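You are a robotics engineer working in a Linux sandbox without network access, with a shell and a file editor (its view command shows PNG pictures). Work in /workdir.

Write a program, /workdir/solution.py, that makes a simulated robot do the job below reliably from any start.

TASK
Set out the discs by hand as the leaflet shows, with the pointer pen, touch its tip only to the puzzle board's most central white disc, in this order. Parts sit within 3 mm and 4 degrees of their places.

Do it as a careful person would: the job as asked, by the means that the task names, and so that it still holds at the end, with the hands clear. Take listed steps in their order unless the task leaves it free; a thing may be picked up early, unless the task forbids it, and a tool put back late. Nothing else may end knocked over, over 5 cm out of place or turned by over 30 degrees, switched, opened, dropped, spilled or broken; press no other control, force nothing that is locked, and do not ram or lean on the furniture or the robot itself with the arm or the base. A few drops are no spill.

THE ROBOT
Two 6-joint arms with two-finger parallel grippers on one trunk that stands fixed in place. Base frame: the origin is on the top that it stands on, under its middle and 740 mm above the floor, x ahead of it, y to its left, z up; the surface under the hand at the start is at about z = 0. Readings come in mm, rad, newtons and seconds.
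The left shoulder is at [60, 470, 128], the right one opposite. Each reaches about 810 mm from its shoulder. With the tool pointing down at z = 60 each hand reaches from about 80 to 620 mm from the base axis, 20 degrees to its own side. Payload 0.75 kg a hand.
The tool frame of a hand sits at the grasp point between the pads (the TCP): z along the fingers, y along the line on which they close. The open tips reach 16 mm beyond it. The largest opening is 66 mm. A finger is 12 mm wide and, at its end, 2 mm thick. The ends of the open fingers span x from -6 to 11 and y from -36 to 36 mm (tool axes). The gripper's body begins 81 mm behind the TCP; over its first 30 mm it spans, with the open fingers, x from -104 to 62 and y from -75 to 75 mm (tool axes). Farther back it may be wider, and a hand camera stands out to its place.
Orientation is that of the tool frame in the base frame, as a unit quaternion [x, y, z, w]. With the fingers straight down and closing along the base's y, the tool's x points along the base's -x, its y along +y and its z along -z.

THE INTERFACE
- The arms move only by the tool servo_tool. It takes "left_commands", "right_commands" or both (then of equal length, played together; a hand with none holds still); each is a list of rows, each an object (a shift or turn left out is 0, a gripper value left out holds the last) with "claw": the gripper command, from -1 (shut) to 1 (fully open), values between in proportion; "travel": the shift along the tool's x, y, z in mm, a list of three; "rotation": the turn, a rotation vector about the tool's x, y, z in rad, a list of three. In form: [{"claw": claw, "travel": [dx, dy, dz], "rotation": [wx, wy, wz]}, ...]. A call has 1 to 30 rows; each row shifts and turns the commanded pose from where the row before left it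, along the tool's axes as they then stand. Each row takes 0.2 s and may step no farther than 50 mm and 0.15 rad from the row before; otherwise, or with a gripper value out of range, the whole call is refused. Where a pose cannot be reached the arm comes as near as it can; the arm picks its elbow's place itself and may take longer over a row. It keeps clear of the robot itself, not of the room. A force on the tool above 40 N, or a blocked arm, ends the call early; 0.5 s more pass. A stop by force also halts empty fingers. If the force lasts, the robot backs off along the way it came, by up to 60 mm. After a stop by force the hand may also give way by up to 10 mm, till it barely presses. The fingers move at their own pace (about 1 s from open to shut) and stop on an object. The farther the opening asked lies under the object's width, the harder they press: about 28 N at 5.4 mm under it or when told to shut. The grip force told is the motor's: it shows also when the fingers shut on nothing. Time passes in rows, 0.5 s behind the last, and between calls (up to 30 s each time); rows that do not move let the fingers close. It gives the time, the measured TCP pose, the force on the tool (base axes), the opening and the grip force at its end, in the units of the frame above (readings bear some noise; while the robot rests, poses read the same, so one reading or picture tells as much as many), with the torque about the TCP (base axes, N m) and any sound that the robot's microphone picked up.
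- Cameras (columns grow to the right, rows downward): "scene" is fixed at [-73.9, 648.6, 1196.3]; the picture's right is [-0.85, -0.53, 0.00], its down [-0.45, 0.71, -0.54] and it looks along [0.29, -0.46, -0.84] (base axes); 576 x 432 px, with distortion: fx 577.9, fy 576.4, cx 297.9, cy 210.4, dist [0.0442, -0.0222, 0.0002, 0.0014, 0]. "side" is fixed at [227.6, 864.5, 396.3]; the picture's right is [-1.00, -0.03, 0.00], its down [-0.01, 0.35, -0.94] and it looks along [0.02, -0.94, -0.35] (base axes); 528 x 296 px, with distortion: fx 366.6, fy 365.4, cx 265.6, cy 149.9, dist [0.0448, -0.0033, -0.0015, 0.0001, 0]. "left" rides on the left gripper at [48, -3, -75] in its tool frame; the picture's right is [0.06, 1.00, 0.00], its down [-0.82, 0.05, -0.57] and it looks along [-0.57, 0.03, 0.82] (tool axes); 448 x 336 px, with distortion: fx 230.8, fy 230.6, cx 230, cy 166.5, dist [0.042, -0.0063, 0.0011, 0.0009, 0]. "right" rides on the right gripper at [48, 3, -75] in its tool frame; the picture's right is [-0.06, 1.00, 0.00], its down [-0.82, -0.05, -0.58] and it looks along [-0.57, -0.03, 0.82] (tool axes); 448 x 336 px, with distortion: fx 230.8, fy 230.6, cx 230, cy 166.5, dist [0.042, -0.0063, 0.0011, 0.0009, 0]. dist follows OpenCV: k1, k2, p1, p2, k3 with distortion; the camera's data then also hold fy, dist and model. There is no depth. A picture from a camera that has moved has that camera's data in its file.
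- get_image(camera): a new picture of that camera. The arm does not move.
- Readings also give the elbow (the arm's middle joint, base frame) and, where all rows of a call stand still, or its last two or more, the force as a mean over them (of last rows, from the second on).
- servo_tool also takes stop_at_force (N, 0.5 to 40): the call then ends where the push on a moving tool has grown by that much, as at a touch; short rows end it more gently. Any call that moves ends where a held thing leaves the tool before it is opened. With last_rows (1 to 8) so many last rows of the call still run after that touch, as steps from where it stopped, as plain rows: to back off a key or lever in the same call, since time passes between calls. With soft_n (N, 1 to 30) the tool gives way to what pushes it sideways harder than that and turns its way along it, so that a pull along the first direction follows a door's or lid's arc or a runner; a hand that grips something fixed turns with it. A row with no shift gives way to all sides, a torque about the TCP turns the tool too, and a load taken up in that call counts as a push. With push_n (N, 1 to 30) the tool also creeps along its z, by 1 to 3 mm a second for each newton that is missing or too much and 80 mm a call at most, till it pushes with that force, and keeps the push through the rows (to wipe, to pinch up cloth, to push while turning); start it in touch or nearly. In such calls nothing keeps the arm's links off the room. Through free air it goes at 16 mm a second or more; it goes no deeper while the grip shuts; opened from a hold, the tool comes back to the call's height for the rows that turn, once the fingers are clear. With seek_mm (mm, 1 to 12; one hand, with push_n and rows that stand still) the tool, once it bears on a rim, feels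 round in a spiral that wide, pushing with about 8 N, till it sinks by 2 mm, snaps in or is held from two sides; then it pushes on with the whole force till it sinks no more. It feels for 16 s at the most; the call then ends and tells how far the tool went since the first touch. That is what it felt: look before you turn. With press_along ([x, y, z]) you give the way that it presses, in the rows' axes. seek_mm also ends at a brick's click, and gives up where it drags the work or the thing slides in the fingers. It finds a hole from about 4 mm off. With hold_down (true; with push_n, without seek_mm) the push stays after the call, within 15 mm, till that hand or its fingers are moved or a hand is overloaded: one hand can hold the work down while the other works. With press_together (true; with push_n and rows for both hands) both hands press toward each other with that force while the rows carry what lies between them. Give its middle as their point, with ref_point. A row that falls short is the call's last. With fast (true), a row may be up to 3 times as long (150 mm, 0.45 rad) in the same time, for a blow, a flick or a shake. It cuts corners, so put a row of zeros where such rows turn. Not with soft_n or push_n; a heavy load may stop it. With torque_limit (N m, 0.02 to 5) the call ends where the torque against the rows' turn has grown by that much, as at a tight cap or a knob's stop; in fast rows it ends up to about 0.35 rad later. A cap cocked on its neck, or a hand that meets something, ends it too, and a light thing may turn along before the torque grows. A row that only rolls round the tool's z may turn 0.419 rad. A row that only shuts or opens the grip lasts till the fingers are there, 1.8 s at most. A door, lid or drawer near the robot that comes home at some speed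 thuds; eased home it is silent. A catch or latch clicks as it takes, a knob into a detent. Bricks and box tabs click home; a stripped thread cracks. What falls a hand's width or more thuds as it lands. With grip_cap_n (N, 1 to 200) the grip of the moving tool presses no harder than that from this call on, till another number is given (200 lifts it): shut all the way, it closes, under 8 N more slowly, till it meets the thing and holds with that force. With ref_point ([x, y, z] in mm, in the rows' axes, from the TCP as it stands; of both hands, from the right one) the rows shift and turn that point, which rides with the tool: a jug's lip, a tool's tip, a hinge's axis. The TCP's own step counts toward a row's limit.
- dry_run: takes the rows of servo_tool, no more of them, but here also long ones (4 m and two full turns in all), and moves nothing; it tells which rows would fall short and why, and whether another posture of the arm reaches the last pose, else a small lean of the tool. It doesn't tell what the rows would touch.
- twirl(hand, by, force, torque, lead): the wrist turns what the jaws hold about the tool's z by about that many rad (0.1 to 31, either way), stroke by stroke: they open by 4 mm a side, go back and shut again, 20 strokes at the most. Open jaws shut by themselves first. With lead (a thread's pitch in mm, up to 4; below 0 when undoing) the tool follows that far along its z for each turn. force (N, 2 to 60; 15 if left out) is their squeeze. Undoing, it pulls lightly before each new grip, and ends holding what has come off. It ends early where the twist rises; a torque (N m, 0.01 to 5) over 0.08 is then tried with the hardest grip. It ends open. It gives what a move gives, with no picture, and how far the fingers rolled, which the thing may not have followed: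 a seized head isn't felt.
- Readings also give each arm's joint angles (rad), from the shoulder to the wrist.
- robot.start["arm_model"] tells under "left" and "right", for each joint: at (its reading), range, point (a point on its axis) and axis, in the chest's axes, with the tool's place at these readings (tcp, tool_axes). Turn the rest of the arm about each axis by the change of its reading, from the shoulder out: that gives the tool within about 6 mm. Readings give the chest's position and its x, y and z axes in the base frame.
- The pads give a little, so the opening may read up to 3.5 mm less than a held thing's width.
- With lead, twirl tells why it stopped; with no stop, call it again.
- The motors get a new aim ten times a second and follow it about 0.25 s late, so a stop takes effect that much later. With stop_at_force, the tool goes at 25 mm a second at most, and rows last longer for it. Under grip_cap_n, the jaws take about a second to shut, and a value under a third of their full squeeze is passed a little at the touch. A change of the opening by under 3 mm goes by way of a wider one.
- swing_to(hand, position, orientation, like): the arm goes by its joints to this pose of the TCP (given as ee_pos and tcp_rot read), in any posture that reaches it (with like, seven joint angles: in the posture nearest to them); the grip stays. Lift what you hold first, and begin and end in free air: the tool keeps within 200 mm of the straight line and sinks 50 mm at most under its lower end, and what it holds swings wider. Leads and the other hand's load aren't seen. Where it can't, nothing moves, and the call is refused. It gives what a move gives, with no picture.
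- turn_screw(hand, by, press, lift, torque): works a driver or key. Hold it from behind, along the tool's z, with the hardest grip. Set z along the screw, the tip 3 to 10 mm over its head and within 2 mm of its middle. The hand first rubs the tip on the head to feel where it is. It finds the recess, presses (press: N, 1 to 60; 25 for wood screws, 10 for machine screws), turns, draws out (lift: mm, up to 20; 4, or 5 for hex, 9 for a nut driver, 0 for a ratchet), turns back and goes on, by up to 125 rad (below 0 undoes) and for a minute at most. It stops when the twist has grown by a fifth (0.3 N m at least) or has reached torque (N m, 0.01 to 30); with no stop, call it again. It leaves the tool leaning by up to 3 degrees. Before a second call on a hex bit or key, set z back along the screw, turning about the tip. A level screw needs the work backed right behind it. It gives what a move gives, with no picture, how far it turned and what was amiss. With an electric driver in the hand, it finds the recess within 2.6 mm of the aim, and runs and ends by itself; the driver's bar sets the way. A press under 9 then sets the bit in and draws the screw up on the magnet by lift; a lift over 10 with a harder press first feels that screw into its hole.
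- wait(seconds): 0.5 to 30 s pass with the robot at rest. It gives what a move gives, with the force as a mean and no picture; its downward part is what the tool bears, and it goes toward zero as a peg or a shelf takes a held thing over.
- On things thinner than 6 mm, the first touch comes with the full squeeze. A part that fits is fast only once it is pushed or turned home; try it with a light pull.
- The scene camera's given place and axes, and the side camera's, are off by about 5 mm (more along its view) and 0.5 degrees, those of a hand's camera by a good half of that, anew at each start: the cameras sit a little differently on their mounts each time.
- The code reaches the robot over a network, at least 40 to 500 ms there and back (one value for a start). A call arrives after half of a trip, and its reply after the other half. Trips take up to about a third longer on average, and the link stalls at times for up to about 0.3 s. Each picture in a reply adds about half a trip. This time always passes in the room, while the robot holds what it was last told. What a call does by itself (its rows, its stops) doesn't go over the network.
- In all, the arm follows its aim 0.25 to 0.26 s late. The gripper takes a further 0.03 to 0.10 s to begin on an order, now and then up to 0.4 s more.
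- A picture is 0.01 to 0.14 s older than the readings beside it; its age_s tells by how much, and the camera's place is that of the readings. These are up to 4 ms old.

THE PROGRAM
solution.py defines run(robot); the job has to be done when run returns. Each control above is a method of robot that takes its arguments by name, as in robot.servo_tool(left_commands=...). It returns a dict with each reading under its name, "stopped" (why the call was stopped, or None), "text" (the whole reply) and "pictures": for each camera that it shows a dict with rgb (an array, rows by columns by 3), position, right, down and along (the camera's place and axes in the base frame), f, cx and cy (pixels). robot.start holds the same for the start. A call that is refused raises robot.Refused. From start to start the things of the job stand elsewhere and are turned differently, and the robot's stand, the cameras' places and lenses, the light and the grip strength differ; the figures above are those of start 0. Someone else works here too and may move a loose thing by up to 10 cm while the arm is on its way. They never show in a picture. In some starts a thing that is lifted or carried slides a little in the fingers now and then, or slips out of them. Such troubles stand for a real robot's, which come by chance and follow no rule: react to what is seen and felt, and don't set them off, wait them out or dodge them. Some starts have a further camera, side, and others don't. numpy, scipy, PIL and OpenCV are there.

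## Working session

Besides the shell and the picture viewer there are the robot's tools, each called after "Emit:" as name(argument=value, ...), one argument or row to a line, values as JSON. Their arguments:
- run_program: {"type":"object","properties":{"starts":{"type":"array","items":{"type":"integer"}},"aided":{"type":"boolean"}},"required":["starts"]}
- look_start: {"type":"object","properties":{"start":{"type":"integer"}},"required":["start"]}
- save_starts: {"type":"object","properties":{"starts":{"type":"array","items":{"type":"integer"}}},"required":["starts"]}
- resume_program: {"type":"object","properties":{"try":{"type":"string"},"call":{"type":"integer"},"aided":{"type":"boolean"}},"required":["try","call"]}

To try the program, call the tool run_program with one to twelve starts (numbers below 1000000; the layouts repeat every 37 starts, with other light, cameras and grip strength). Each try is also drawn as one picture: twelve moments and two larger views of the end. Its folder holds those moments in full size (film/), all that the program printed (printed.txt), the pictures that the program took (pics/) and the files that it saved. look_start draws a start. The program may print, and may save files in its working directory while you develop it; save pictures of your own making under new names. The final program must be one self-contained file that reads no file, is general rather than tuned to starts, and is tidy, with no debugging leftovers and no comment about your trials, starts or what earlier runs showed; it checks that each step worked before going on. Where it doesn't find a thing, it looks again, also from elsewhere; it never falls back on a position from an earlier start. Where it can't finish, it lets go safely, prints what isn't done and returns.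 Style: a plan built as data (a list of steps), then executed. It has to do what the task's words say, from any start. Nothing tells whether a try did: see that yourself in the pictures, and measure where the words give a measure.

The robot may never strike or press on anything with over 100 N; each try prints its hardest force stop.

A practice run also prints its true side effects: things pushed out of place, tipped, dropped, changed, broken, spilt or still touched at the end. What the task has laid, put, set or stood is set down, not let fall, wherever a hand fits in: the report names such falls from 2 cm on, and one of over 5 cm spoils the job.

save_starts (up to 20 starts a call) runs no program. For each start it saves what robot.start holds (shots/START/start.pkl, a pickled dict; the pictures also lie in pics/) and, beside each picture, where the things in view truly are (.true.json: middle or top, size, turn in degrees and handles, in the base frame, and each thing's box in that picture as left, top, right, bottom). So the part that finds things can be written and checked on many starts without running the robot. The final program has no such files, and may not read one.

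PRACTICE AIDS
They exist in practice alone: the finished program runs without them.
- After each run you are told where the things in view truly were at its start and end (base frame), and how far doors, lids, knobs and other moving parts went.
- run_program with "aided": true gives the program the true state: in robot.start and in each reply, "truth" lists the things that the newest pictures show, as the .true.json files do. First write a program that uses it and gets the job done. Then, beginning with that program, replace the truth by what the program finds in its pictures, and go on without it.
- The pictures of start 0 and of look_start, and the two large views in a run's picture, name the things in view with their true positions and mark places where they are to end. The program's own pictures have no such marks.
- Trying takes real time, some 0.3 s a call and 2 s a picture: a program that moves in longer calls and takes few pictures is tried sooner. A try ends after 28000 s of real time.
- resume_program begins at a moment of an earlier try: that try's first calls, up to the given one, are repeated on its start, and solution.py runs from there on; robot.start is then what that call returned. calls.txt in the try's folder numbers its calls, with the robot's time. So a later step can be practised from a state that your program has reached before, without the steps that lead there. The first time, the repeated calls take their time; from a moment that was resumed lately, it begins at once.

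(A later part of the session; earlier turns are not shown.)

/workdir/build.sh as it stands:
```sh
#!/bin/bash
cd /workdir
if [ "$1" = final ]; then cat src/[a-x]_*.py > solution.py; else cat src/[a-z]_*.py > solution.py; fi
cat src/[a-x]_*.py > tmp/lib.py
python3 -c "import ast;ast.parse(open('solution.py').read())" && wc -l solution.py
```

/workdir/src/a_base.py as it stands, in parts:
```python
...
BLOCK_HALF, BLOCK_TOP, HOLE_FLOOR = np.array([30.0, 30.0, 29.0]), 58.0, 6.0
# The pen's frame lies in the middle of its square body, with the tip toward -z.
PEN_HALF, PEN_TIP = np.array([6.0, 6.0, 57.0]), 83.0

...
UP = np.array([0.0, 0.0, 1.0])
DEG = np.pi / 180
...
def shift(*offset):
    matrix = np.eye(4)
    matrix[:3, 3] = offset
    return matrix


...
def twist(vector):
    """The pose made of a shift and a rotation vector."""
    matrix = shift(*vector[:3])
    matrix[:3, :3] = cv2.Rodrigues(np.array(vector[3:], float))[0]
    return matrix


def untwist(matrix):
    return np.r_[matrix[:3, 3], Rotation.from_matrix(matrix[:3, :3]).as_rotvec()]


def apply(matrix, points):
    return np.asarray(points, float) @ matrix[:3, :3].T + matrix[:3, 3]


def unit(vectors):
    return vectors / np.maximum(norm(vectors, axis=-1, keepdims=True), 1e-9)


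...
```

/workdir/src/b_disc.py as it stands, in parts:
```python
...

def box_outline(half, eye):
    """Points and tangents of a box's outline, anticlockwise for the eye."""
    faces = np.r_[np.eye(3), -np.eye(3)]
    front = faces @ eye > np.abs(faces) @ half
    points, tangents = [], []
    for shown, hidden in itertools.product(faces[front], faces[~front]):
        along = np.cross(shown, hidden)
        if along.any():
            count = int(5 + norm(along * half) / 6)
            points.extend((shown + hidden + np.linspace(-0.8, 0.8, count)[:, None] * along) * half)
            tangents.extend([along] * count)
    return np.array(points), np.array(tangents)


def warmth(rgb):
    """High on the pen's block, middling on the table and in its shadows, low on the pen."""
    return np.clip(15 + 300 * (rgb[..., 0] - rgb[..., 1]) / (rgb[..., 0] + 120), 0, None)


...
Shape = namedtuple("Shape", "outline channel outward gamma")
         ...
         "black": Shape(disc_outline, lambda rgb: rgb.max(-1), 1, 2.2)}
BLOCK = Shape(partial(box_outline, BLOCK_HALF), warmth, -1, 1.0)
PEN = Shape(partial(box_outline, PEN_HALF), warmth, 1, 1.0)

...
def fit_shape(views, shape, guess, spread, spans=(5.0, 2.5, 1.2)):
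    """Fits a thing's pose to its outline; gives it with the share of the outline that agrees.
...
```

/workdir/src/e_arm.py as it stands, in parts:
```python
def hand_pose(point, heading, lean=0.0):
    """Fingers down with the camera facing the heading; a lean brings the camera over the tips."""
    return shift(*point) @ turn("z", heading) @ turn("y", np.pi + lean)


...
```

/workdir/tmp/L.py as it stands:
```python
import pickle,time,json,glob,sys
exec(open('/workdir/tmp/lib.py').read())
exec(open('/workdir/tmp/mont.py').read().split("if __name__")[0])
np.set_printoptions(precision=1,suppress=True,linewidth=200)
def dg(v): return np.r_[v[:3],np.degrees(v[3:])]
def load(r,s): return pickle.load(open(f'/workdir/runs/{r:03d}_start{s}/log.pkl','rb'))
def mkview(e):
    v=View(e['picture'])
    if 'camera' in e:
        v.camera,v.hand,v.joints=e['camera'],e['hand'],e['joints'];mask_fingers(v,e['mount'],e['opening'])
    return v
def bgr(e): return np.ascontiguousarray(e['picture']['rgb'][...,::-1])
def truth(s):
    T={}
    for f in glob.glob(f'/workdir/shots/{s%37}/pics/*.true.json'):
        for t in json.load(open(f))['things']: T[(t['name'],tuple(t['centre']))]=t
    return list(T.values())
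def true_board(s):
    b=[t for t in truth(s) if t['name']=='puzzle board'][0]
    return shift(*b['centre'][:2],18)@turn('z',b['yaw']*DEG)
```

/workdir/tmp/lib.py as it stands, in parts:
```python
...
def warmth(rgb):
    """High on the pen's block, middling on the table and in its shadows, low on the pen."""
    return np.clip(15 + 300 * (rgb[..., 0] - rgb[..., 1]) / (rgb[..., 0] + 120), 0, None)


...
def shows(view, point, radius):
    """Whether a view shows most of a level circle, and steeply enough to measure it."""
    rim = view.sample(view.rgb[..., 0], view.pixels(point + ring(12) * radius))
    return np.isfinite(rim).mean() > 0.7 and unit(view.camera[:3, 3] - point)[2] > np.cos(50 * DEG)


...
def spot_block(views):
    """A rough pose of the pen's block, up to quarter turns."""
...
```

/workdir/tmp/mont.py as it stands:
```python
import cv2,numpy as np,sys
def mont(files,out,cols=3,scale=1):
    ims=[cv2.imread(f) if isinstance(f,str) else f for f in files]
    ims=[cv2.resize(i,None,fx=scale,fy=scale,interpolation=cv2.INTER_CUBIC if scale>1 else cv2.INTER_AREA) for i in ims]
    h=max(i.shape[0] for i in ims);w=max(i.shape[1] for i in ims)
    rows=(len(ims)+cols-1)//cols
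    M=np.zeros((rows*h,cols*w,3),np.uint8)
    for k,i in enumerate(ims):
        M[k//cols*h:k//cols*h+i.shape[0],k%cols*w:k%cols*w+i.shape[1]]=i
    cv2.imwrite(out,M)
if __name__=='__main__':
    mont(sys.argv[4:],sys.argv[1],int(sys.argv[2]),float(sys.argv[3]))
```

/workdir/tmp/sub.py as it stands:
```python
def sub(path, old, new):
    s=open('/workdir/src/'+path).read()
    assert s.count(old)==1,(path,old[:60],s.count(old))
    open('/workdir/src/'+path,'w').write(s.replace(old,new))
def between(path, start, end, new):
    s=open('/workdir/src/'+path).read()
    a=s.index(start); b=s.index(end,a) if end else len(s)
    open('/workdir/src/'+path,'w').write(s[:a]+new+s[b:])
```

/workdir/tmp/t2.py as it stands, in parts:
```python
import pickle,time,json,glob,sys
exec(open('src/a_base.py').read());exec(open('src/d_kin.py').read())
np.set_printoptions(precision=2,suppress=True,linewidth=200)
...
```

View /workdir/tmp/m.png

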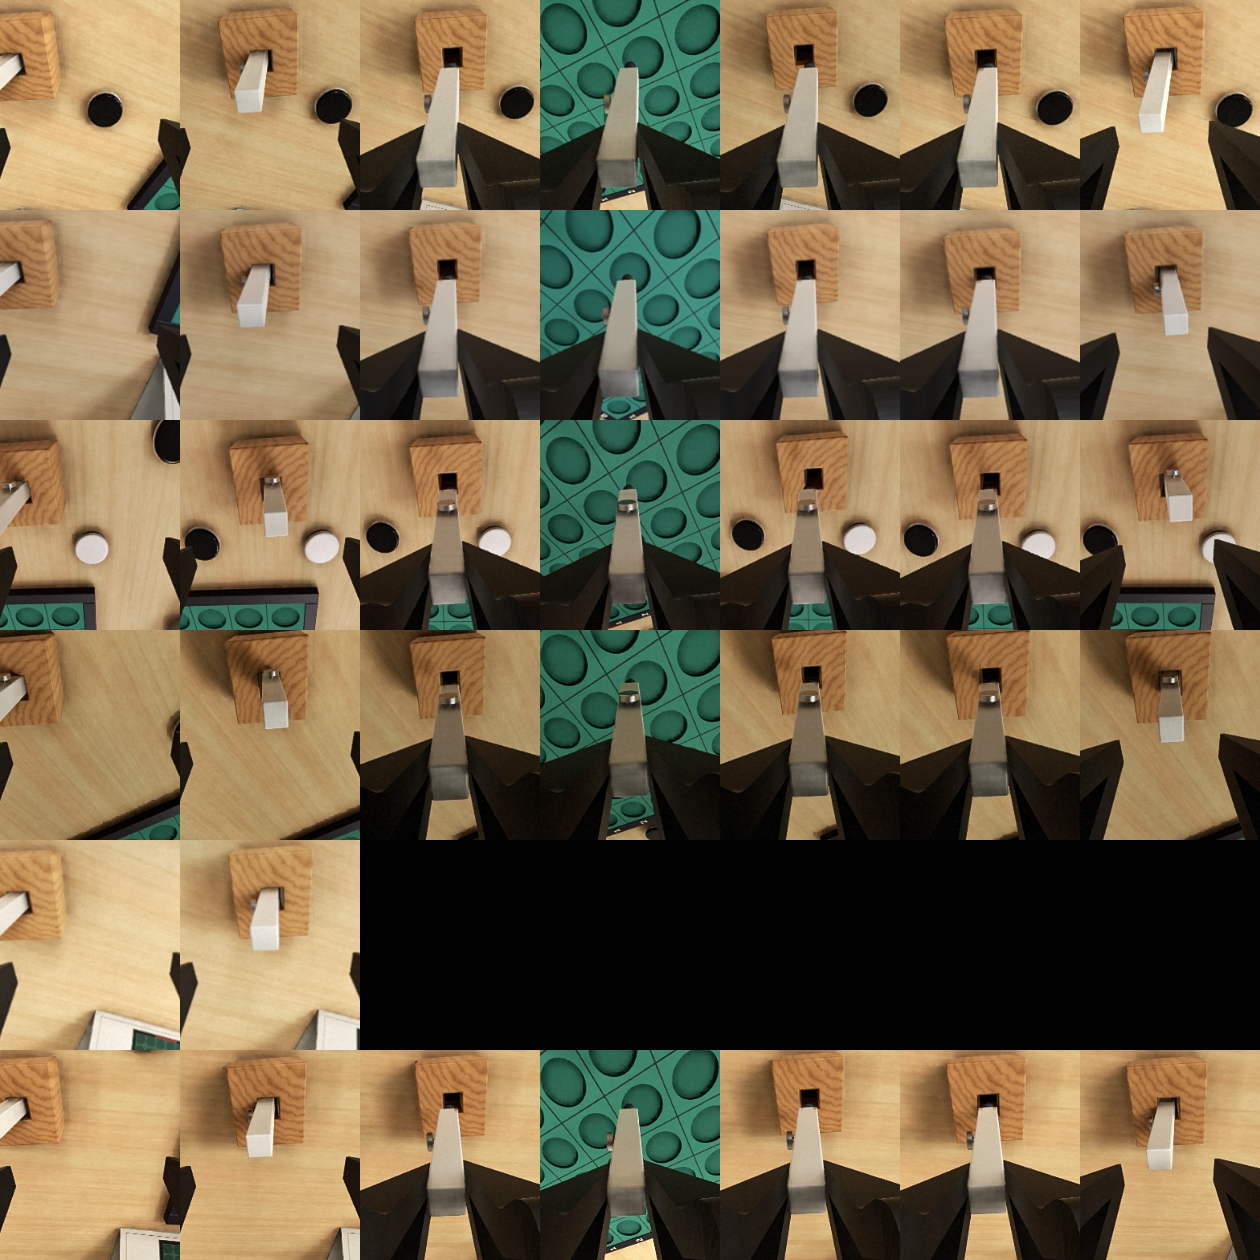

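```bash
cd /workdir && cat > tmp/mb.py <<'E'
PEN_BOX = np.array([(-6.0, -6.0, -92.0), (6.0, 6.0, 22.0)])
BLOCK_BOX = np.array([(-30.0, -30.0, 0.0), (30.0, 30.0, 58.0)])
HOLE_BOX = np.array([(-9.0, -9.0, 58.0), (9.0, 9.0, 58.0)])

def box_edges(box, eye):
    """The edges of a box that the eye sees, as short pieces of six points each."""
    shown = np.array([eye < box[0], eye > box[1]])
    for axis, corner in itertools.product(range(3), itertools.product((0, 1), repeat=3)):
        length = np.ptp(box[:, axis])
        if length and not corner[axis] and np.delete(shown[corner, range(3)], axis).any():
            count = 6 * int(np.ceil(length / 30))
            points = box[corner, range(3)] + np.outer(np.linspace(1.5, length - 1.5, count), np.eye(3)[axis])
            yield from points.reshape(-1, 6, 3)

W=np.array([[2.0,-2.0,0],[0,1.5,-1.5],[.25,.25,.25]]);SAT=0.25;PRI=0.02;D_=1.3
def match_boxes(views, boxes, guess, spread):
    sights=[]
    for view in views:
        eye=apply(inv(guess),view.camera[:3,3])
        pieces=np.unique([piece for box in boxes for piece in box_edges(box,eye)],axis=0)
        pixels=view.pixels(apply(guess,pieces))
        normals=unit(pixels[:,-1:]-pixels[:,:1])[...,::-1]*(1,-1)
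        image=np.where(view.free[...,None],np.log(view.rgb+30)@W.T,np.nan).astype(np.float32)
        sights.append((view,pieces,normals,image))
    def scores(vectors):
        out=[]
        turns=Rotation.from_rotvec(vectors[:,3:]).as_matrix()
        for view,pieces,normals,image in sights:
            points=pieces.reshape(-1,3)@turns.transpose(0,2,1)+vectors[:,None,:3]
            pixels=view.pixels(points,inv(guess)@view.camera).reshape(len(vectors),-1,6,2)
            a,b=(cv2.remap(image,np.float32(pixels+side*normals).reshape(len(vectors),-1,2),None,cv2.INTER_LINEAR,borderValue=(np.nan,)*3) for side in(-D_,D_))
            step=norm((a-b).reshape(len(vectors),-1,6,3).mean(2),axis=-1)
            out.append(step/(step+SAT))
        return np.concatenate(out,1)
    rng=np.random.default_rng(0)
    best=np.zeros((1,6))
    for scale in (1,0.5,0.3,0.2,0.1,0.05,0.03):
        tries=np.r_[best,best[np.arange(900)%len(best)]+scale*rng.normal(size=(900,6))*np.sign(spread)]
        sc=scores(tries*spread)
        order=np.argsort(PRI*(tries**2).sum(1)-np.nan_to_num(sc,nan=0.15).sum(1)/len(views))
        best=tries[order[:int(4+60*scale)]]
    return guess@twist(best[0]*spread),np.nanmean(sc[order[0]])
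E
cat > tmp/t8.py <<'E'
exec(open('/workdir/tmp/L.py').read());exec(open('/workdir/tmp/mb.py').read())
GRIP=hand_pose((0,0,8),0,-3*DEG)@shift(0,0,16)
rng=np.random.default_rng(1)
for s in (15,30,18,9,35):
    D=load(13,s)
    E=[e for e in D['log'] if e['kind']=='look'][15:]
    V=[mkview(e) for e in E]
    for v in V: v.camera=inv(v.hand)@v.camera
    for idx in ([2],[3],[4],[5],[4,5]):
        o=[];t=time.time()
        for k in range(4):
            g=inv(GRIP)@twist(np.array([0,0,[0,8,-8,0][k],0,[0,.08,.04,-.1][k],0]))
            p,q=match_boxes([V[i] for i in idx],[PEN_BOX],g,np.array((1.5,0.5,5,0.02,0.07,0.01)))
            r=GRIP@p
            o.append(f'{apply(r,(0,0,-92))+(0,0,92)} {np.degrees(untwist(r)[4]):.0f}')
        print(s,idx,*o,f'{q:.2f} {(time.time()-t)/4:.2f}s')
E
python3 tmp/t8.py
```

```text
15 [2] [-9.6  5.9 -3.9] 7 [-10.2   6.3   1.9] 5 [-8.8  6.7 -6.1] 5 [0.3 4.5 5.9] -2 0.63 0.07s
15 [3] [0.3 3.7 5.4] -2 [-0.2  3.6  7.3] -2 [-0.2  4.  -1.6] -2 [-0.2  3.6  8. ] -3 0.72 0.07s
15 [4] [0.5 3.4 5.4] -3 [1.2 3.2 2.7] -4 [1.5 3.2 0.9] -3 [0.6 3.5 4.9] -3 0.64 0.07s
15 [5] [-9.1  3.2  1. ] 5 [-9.4  3.3  2.5] 5 [-8.4  3.3 -3.8] 6 [0.3 3.  6.1] -3 0.67 0.07s
15 [4, 5] [0.4 3.1 5.7] -3 [0.3 3.3 5.9] -3 [1.4 3.1 1.8] -3 [0.2 3.1 6.5] -3 0.65 0.12s
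30 [2] [-7.6  3.  -1.1] 5 [-8.   3.1  0.8] 5 [-6.4  2.9 -6.8] 4 [-7.6  3.  -1. ] 5 0.64 0.05s
30 [3] [3.1 1.8 3.6] -4 [2.2 2.  6.9] -4 [  6.6   1.8 -17.4] -6 [2.1 1.9 7.7] -4 0.73 0.06s
30 [4] [-7.2  2.5 -1.7] 4 [-7.9  2.4  1.4] 5 [ -2.8   2.6 -24.9] -0 [-2.4  2.3 -4.9] 0 0.64 0.06s
30 [5] [-2.2  1.9 -4.3] 0 [-3.4  2.1 -0.1] 1 [-1.5  1.9 -7.2] 0 [-2.2  2.  -4.8] 0 0.69 0.05s
30 [4, 5] [-2.4  2.1 -4.2] 0 [-3.2  2.2 -1.5] 1 [-1.7  2.  -7.4] 0 [-2.6  2.2 -3.4] 0 0.67 0.10s
18 [2] [ -3.5   0.2 -15.7] 2 [-6.1  0.1 -1.6] 4 [ -2.1   0.6 -20.7] 0 [-4.9 -0.1 -6.9] 4 0.58 0.06s
18 [3] [ 2.8 -0.1  1.8] -2 [ 2.4 -0.   3.4] -3 [  7.8  -0.4 -17.7] -7 [ 2.6 -0.1  2.7] -3 0.76 0.06s
18 [4] [-8.4  4.6 -7.1] 4 [-8.1  4.5 -7. ] 3 [ -6.8   4.9 -13.6] 3 [ 4.3  0.  -4.2] -4 0.51 0.06s
18 [5] [ -3.8   2.9 -13.5] 2 [-6.8  2.  -0.9] 4 [ -2.8   3.1 -18.2] 1 [ -3.7   2.8 -13.9] 2 0.62 0.06s
18 [4, 5] [ 4.3  0.  -4.3] -4 [2.5 0.1 2.4] -3 [ 5.2 -0.1 -7.9] -4 [ 4.4 -0.  -4.7] -4 0.54 0.11s
9 [2] [-4.6  0.5 -7.5] 3 [-4.9  0.5 -5.6] 3 [ -3.5   0.3 -12.8] 3 [-4.1  0.4 -9.9] 3 0.61 0.06s
9 [3] [ 0.3  0.7 -0.1] -1 [-0.5  0.7  3.6] -1 [  3.9   0.6 -18.5] -4 [0.2 0.7 0.3] -1 0.75 0.06s
9 [4] [ -6.8   2.3 -11.9] 3 [0.  0.6 0.6] -1 [ -4.5   2.  -26.1] 2 [ 0.6  0.5 -1.9] -1 0.57 0.05s
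9 [5] [-6.2  0.8 -8.6] 4 [-7.3  0.5 -2.9] 4 [ -3.7   1.  -23.5] 1 [-6.5  0.7 -7.8] 4 0.61 0.05s
9 [4, 5] [ -6.2   1.2 -11.2] 4 [-0.2  0.6  1.5] -1 [ -4.5   1.5 -22.4] 1 [ 0.7  0.6 -3. ] -2 0.58 0.10s
35 [2] [0.4 0.8 0.9] -2 [-0.8  1.   5.9] -2 [ -4.1   2.7 -23. ] 0 [0.1 0.9 1.9] -2 0.69 0.05s
35 [3] [-0.   0.7  1.5] -2 [-1.1  0.8  5.8] -1 [  4.    0.6 -16.8] -5 [-1.   0.8  6.3] -1 0.75 0.05s
35 [4] [-9.5  1.4 -7. ] 5 [-10.6   1.5   0. ] 6 [ -1.6   1.  -22.2] -1 [-1.3  0.5  4.4] -1 0.68 0.05s
35 [5] [-6.5  0.7 -6.5] 3 [-6.9  0.8 -4.3] 3 [ -5.5   0.7 -11.6] 2 [-6.5  0.8 -6.7] 3 0.73 0.05s
35 [4, 5] [-0.3  0.4 -0.3] -2 [-1.4  0.4  4.6] -1 [ -4.8   1.  -11.9] 2 [-1.3  0.4  4.6] -1 0.70 0.10s
```

```bash
cd /workdir && sed -i 's/900/3000/g' tmp/mb.py && cat > tmp/t8.py <<'E'
exec(open('/workdir/tmp/L.py').read());exec(open('/workdir/tmp/mb.py').read())
GRIP=hand_pose((0,0,8),0,-3*DEG)@shift(0,0,16)
rng=np.random.default_rng(1)
for s in (15,30,18,9,35):
    D=load(13,s)
    E=[e for e in D['log'] if e['kind']=='look'][15:]
    V=[mkview(e) for e in E]
    for v in V: v.camera=inv(v.hand)@v.camera;v.free[:]=True
    for idx in ([3],):
        o=[];t=time.time()
        for k in range(4):
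            g=inv(GRIP)@twist(np.array([0,0,[0,8,-8,0][k],0,[0,.08,.04,-.1][k],0]))
            p,q=match_boxes([V[i] for i in idx],[PEN_BOX],g,np.array((1.5,0.5,5,0.02,0.07,0.01)))
            r=GRIP@p
            o.append(f'{apply(r,(0,0,-92))+(0,0,92)} {np.degrees(untwist(r)[4]):.0f}')
        print(s,idx,*o,f'{q:.2f} {(time.time()-t)/4:.2f}s')
print('block / standing pen')
for s in (15,30,18,9,13,35):
    D=load(13,s)
    E=[e for e in D['log'] if e['kind']=='look']
    V=[mkview(e) for e in E]
    g=spot_block(V[8:15]);g[2,3]=0
    U=[v for v in V[8:15] if shows(v,g[:3,3]+29*UP,30)]
    b,q=match_boxes(U,[BLOCK_BOX,HOLE_BOX],g,np.array((6,6,.5,0,0,.2)))
    o=[f'{dg(untwist(inv(g)@b))[[0,1,5]]}{q:.2f}']
    for idx in ([15,16],[16],[17],[19],[21]):
        if idx[-1]>=len(V):continue
        p,q=match_boxes([V[i] for i in idx],[BLOCK_BOX,HOLE_BOX],b,np.array((4,4,.5,0,0,.05)))
        o.append(f'{dg(untwist(inv(b)@p))[[0,1,5]]}{q:.2f}')
        if idx in([15,16],[16],[21]):
            h=p@shift(0,0,124);pp,q=match_boxes([V[i] for i in idx],[PEN_BOX],h,np.array((6,6,.5,.05,.05,.04)))
            o.append(f'P{dg(untwist(inv(h)@pp))[[0,1,3,4]].round()}{q:.2f}')
    f=[match_boxes([V[16]],[BLOCK_BOX,HOLE_BOX],b@shift(*d,0),np.array((4,4,.5,0,0,.05)))[1] for d in ((25,0),(0,-25),(40,40),(-70,0),(0,90))]
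    f.append(match_boxes([V[16]],[PEN_BOX],b@shift(30,30,124),np.array((6,6,.5,.05,.05,.04)))[1])
    print(s,*o,'false',(np.array(f)*100).round())
E
python3 tmp/t8.py | tr -s ' '
```

```text
15 [3] [-1.7 4.4 3.2] -1 [-1.8 4.4 3.3] -1 [-1.8 4.4 3.2] -1 [-1.8 4.4 3.4] -1 0.67 0.19s
30 [3] [2.2 2. 6.1] -3 [2.2 1.9 6.4] -3 [0.3 2.2 5.9] -2 [2.2 2. 6.4] -3 0.67 0.19s
18 [3] [ 3. -0.1 1.7] -3 [ 3. -0.2 1.7] -3 [ 3. -0.1 1.1] -3 [ 2.9 -0.2 1.8] -3 0.69 0.17s
9 [3] [ 0.7 0.5 -2.6] -1 [-2.1 0.5 10.7] 1 [ 0.8 0.6 -2.9] -1 [ 0.8 0.5 -2.5] -1 0.68 0.18s
35 [3] [-2.7 0.6 13. ] 0 [-2.7 0.6 12.9] 0 [0.1 0.7 0.4] -2 [-2.7 0.6 13. ] 0 0.69 0.18s
block / standing pen
15 [-1.1 2. 0.5]0.39 [-0.7 -0.2 -0.2]0.36 P[-2. -4. 1. -2.]0.49 [-0.6 -0.3 -0.3]0.38 P[-10. -0. 1. -8.]0.60 [-1.2 0.1 -1.5]0.42 [-0.6 -0.5 -0.8]0.41 [-4. 0.3 -0.2]0.39 P[-6. -2. 1. -7.]0.57 false [20. 26. 28. 28. 10. 38.]
30 [ 1.8 -1.4 -0.2]0.46 [-0.5 -0.1 0.4]0.34 P[-2. -4. 2. -2.]0.47 [-0.7 -0.3 -0. ]0.35 P[-12. -1. 1. -9.]0.60 [-0.5 -2.5 -0.3]0.39 [-0.7 -2.5 0.1]0.39 [-0.4 -2.7 0.2]0.36 P[ 4. 5. -2. 1.]0.56 false [19. 27. 24. 28. 20. 31.]
18 [-0.2 -0.2 -3.7]0.38 [0.1 1. 0.2]0.40 P[-2. -4. 4. -4.]0.52 [-0. 0.9 0.1]0.42 P[-3. -4. 4. -1.]0.60 [-0.9 -1.1 0.5]0.47 [-1. -1. 0.4]0.49 [-0.9 -0.9 0. ]0.42 P[ 6. -8. 6. -4.]0.51 false [24. 30. 23. 17. 26. 31.]
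9 [-0.2 0.9 3. ]0.41 [-0.6 0.4 -1.2]0.41 P[-3. -5. 2. -2.]0.52 [-0.8 0.4 -1.3]0.45 P[-3. -4. 3. -1.]0.63 [-0.7 -1.5 0.6]0.49 [-1. -0.7 -1.4]0.48 [-0.9 -0.7 -0.8]0.44 P[-1. 2. 2. -1.]0.57 false [26. 30. 22. 17. 9. 35.]
13 [13.7 -0.2 5.9]0.46 [-0.8 0.2 -0.7]0.31 P[-3. -3. 2. -2.]0.45 [-0.9 0.3 -0.7]0.32 P[-9. -2. 2. -8.]0.56 false [19. 21. 23. 22. 5. 34.]
35 [-0.3 1.2 2.4]0.42 [-0.9 -0.4 -0.2]0.35 P[-2. -4. 1. -2.]0.51 [-1. -0.8 -0.5]0.38 P[-9. -1. 1. -8.]0.61 [-1. -0.1 -1.2]0.40 [-1.6 -0.4 -0.9]0.40 [-1.7 -1.3 -0.3]0.39 P[-5. -2. 1. -7.]0.61 false [20. 24. 25. 28. 18. 37.]
```

```bash
cd /workdir && python3 - <<'E'
exec(open('/workdir/tmp/sub.py').read())
sub('a_base.py','''# The pen's frame lies in the middle of its square body, with the tip toward -z.
PEN_HALF, PEN_TIP = np.array([6.0, 6.0, 57.0]), 83.0''','''# The pen's frame lies where its square body is gripped; its upper end and its tip are so far from there.
PEN_HALF, PEN_END, PEN_TIP = np.array([6.0, 6.0, 57.0]), 22.0, 118.0''')
sub('b_disc.py','def box_outline(half, eye):','def box_outline(middle, half, eye):')
sub('b_disc.py','faces @ eye >','faces @ (eye - middle) >')
sub('b_disc.py','return np.array(points), np.array(tangents)','return middle + np.array(points), np.array(tangents)')
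sub('b_disc.py','partial(box_outline, BLOCK_HALF)','partial(box_outline, np.zeros(3), BLOCK_HALF)')
sub('b_disc.py','Shape(partial(box_outline, PEN_HALF), warmth, 1, 1.0)','Shape(partial(box_outline, UP * (PEN_END - PEN_HALF[2]), PEN_HALF), lambda rgb: rgb.min(-1), -1, 1.0)')
sub('b_disc.py','High on the pen\'s block, middling on the table and in its shadows, low on the pen.','Higher on the pen\'s block than on the table and in its shadows.')
E
./build.sh; cat > tmp/t8.py <<'E'
exec(open('/workdir/tmp/L.py').read())
GRIP=hand_pose((0,0,8),0,-3*DEG)@shift(0,0,16)
for s in (15,30,18,9,35):
    D=load(13,s)
    E=[e for e in D['log'] if e['kind']=='look'][15:]
    V=[mkview(e) for e in E]
    for v in V: v.camera=inv(v.hand)@v.camera
    for sh in (PEN,PEN._replace(channel=lambda c:c[...,0])):
        o=[];t=time.time()
        for k in range(4):
            g=inv(GRIP)@twist(np.array([0,0,[0,8,-8,0][k],0,[0,.06,.02,-.1][k],0]))
            p,q=fit_shape([V[3]],sh,g,np.array((1,0.5,3,0.02,0.07,0.01)),(7,4,2,1))
            r=GRIP@p
            o.append(f'{apply(r,(0,0,-92))+(0,0,92)} {np.degrees(untwist(r)[4]):.0f} {q:.2f}')
        print(s,*o)
print('block / standing pen')
for s in (15,30,18,9,13,35):
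    D=load(13,s)
    E=[e for e in D['log'] if e['kind']=='look']
    V=[mkview(e) for e in E]
    g=spot_block(V[8:15])
    U=[v for v in V[8:15] if shows(v,g[:3,3],30)]
    b,q=fit_shape(U,BLOCK,g,(10, 10, 0.5, 0, 0, 0.4), (10, 5, 2.5))
    o=[f'{q:.2f}']
    for idx in ([15,16],[16],[19],[21]):
        if idx[-1]>=len(V):continue
        p,q=fit_shape([V[i] for i in idx],BLOCK,b,(5, 5, 0.5, 0, 0, 0.1), (8, 4, 2))
        o.append(f'{dg(untwist(inv(b)@p))[[0,1,5]]}{q:.2f}')
        h=p@shift(0,0,95);pp,q=fit_shape([V[i] for i in idx],PEN,h,np.array((5,5,.5,.04,.04,.04)),(9,5,2.5,1.5))
        o.append(f'P{dg(untwist(inv(h)@pp))[[0,1,3,4]].round()}{q:.2f}')
    f=[fit_shape([V[16]],BLOCK,b@shift(*d,0),(5, 5, 0.5, 0, 0, 0.1), (8, 4, 2))[1] for d in ((25,0),(0,-25),(40,40),(-70,0),(0,90))]
    print(s,*o,'false',(np.array(f)*100).round())
E
python3 tmp/t8.py | tr -s ' '
```

```text
1453 solution.py
15 [1.9 3.9 0.8] -1 0.57 [-0.2 3.5 8.5] 0 0.62 [ 2.5 3.9 -1.5] -1 0.63 [1.8 3.8 1.1] -1 0.57
15 [1.9 3.8 0.8] -1 0.57 [-0.2 3.5 8.5] 0 0.62 [ 2.5 3.9 -1.5] -1 0.63 [2.1 3.8 0.4] -1 0.62
30 [2.4 2.2 7.5] -1 0.62 [2. 2.2 8.9] -1 0.64 [ 6.3 2.5 -6.7] -4 0.55 [2.1 2.2 8.8] -1 0.64
30 [2.3 2.2 7.9] -1 0.66 [2.1 2.1 8.9] -1 0.64 [ 6.4 2.5 -6.7] -4 0.55 [2.1 2.1 8.9] -1 0.66
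18 [ 3.5 -0.1 -0. ] -2 0.81 [ 1.8 -0.2 5.9] -1 0.83 [ 3.8 -0. -1.4] -2 0.78 [ 3.4 -0.1 0.2] -2 0.81
18 [ 3.5 -0.1 -0.2] -2 0.94 [ 1.9 -0.2 5.8] -1 0.83 [ 3.9 -0.1 -1.6] -2 0.78 [ 3.5 -0.1 0.1] -2 0.91
9 [-0.6 0.5 4.2] 1 0.77 [-1.7 0.3 9.1] 1 0.80 [ 0.8 0.7 -2.3] -0 0.59 [ 6.4 -1.7 5.9] -4 0.43
9 [-0.5 0.5 4.2] 1 0.83 [-0.8 0.5 5.6] 0 0.87 [ 1.2 0.7 -4. ] -0 0.72 [6.3 1. 6.1] -4 0.63
35 [-0.3 1. 4.1] 0 0.60 [-0.6 1. 5.4] -0 0.60 [ 1.7 1.2 -4.4] -1 0.56 [-0.1 1.1 3.4] -0 0.57
35 [-0.3 0.9 4.1] 0 0.63 [-0.6 0.9 5.4] -0 0.70 [ 1.7 1.2 -4.4] -1 0.56 [-0.1 1. 3.5] -0 0.63
block / standing pen
15 0.88 [-0.4 -1.4 0.9]0.82 P[-3. -4. 2. -1.]0.70 [-0.2 -1.5 1.4]0.86 P[-2. -4. 2. -4.]0.79 [-0.9 -2.2 1.5]0.84 P[-1. 2. -5. 1.]0.35 [-4.1 -0.9 1.6]0.83 P[ 3. -5. 3. -2.]0.69 false [31. 14. 5. 0. 5.]
30 0.88 [-0.8 -0.2 -0.4]0.78 P[-2. -4. 2. -1.]0.74 [-0.8 -0.4 -0.2]0.81 P[-2. -4. 2. -4.]0.77 [-1. -3.3 -0.5]0.76 P[ 2. 1. -2. -1.]0.35 [-1.1 -3.1 -0.5]0.81 P[ 5. 5. -2. -1.]0.75 false [29. 12. 16. 0. 5.]
18 0.81 [0.1 0.6 0.4]0.83 P[-3. -4. 2. -1.]0.72 [0. 0.6 0. ]0.79 P[-3. -3. 4. -1.]0.92 [-0.7 -1.3 0.8]0.86 P[ 3. -2. -1. -4.]0.38 [-0.6 -1.3 0.6]0.79 P[-7. -8. 4. -4.]0.85 false [16. 41. 19. 3. 22.]
9 0.69 [-0.4 -0. -0. ]0.67 P[-3. -4. 1. -1.]0.64 [-0.2 0.1 -0.9]0.74 P[-3. -4. 2. -2.]0.79 [-0.6 0. 0.5]0.70 P[ 1. 9. 3. -6.]0.33 [-0.8 -0.9 0.2]0.63 P[-1. 3. 2. -1.]0.69 false [19. 42. 16. 0. 10.]
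13 0.87 [-1.1 0.5 -0.4]0.45 P[-2. -5. -1. -4.]0.49 [-0.9 0.5 -0.1]0.50 P[-2. -4. 2. -3.]0.69 false [24. 3. 21. 0. 0.]
35 0.95 [-0.1 0.4 -0.1]0.62 P[-2. -5. -1. -4.]0.59 [0. 0.3 0.1]0.76 P[-2. -4. 2. -3.]0.81 [-0.8 -0.4 0.2]0.68 P[ 4. 0. 1. -2.]0.29 [-0.8 -0.3 0.1]0.86 P[ 4. -4. 3. -2.]0.87 false [29. 7. 17. 0. 0.]
```

```bash
cd /workdir && python3 - <<'E'
exec(open('/workdir/tmp/L.py').read())
ims=[]
for s in (13,9):
    D=load(13,s)
    E=[e for e in D['log'] if e['kind']=='look']
    V=[mkview(e) for e in E]
    g=spot_block(V[8:15]);U=[v for v in V[8:15] if shows(v,g[:3,3],30)]
    b,q=fit_shape(U,BLOCK,g,(10, 10, 0.5, 0, 0, 0.4), (10, 5, 2.5))
    v=V[16];p,q=fit_shape([v],BLOCK,b,(5, 5, 0.5, 0, 0, 0.1), (8, 4, 2))
    pts,_=BLOCK.outline(apply(inv(p),v.camera[:3,3]));px=v.pixels(apply(p,pts))
    for im in (bgr(E[16]),cv2.cvtColor(np.clip(warmth(v.rgb)*2.5,0,255).astype(np.uint8),cv2.COLOR_GRAY2BGR)):
        im=cv2.resize(im[0:110,180:290],None,fx=3,fy=3,interpolation=cv2.INTER_CUBIC)
        for x in px: cv2.circle(im,tuple(int(k) for k in (x-(180,0)+.5)*3),1,(255,0,0),-1)
        ims.append(im)
mont(ims,'tmp/m.png',4)
E
```

```text
(no output)
```

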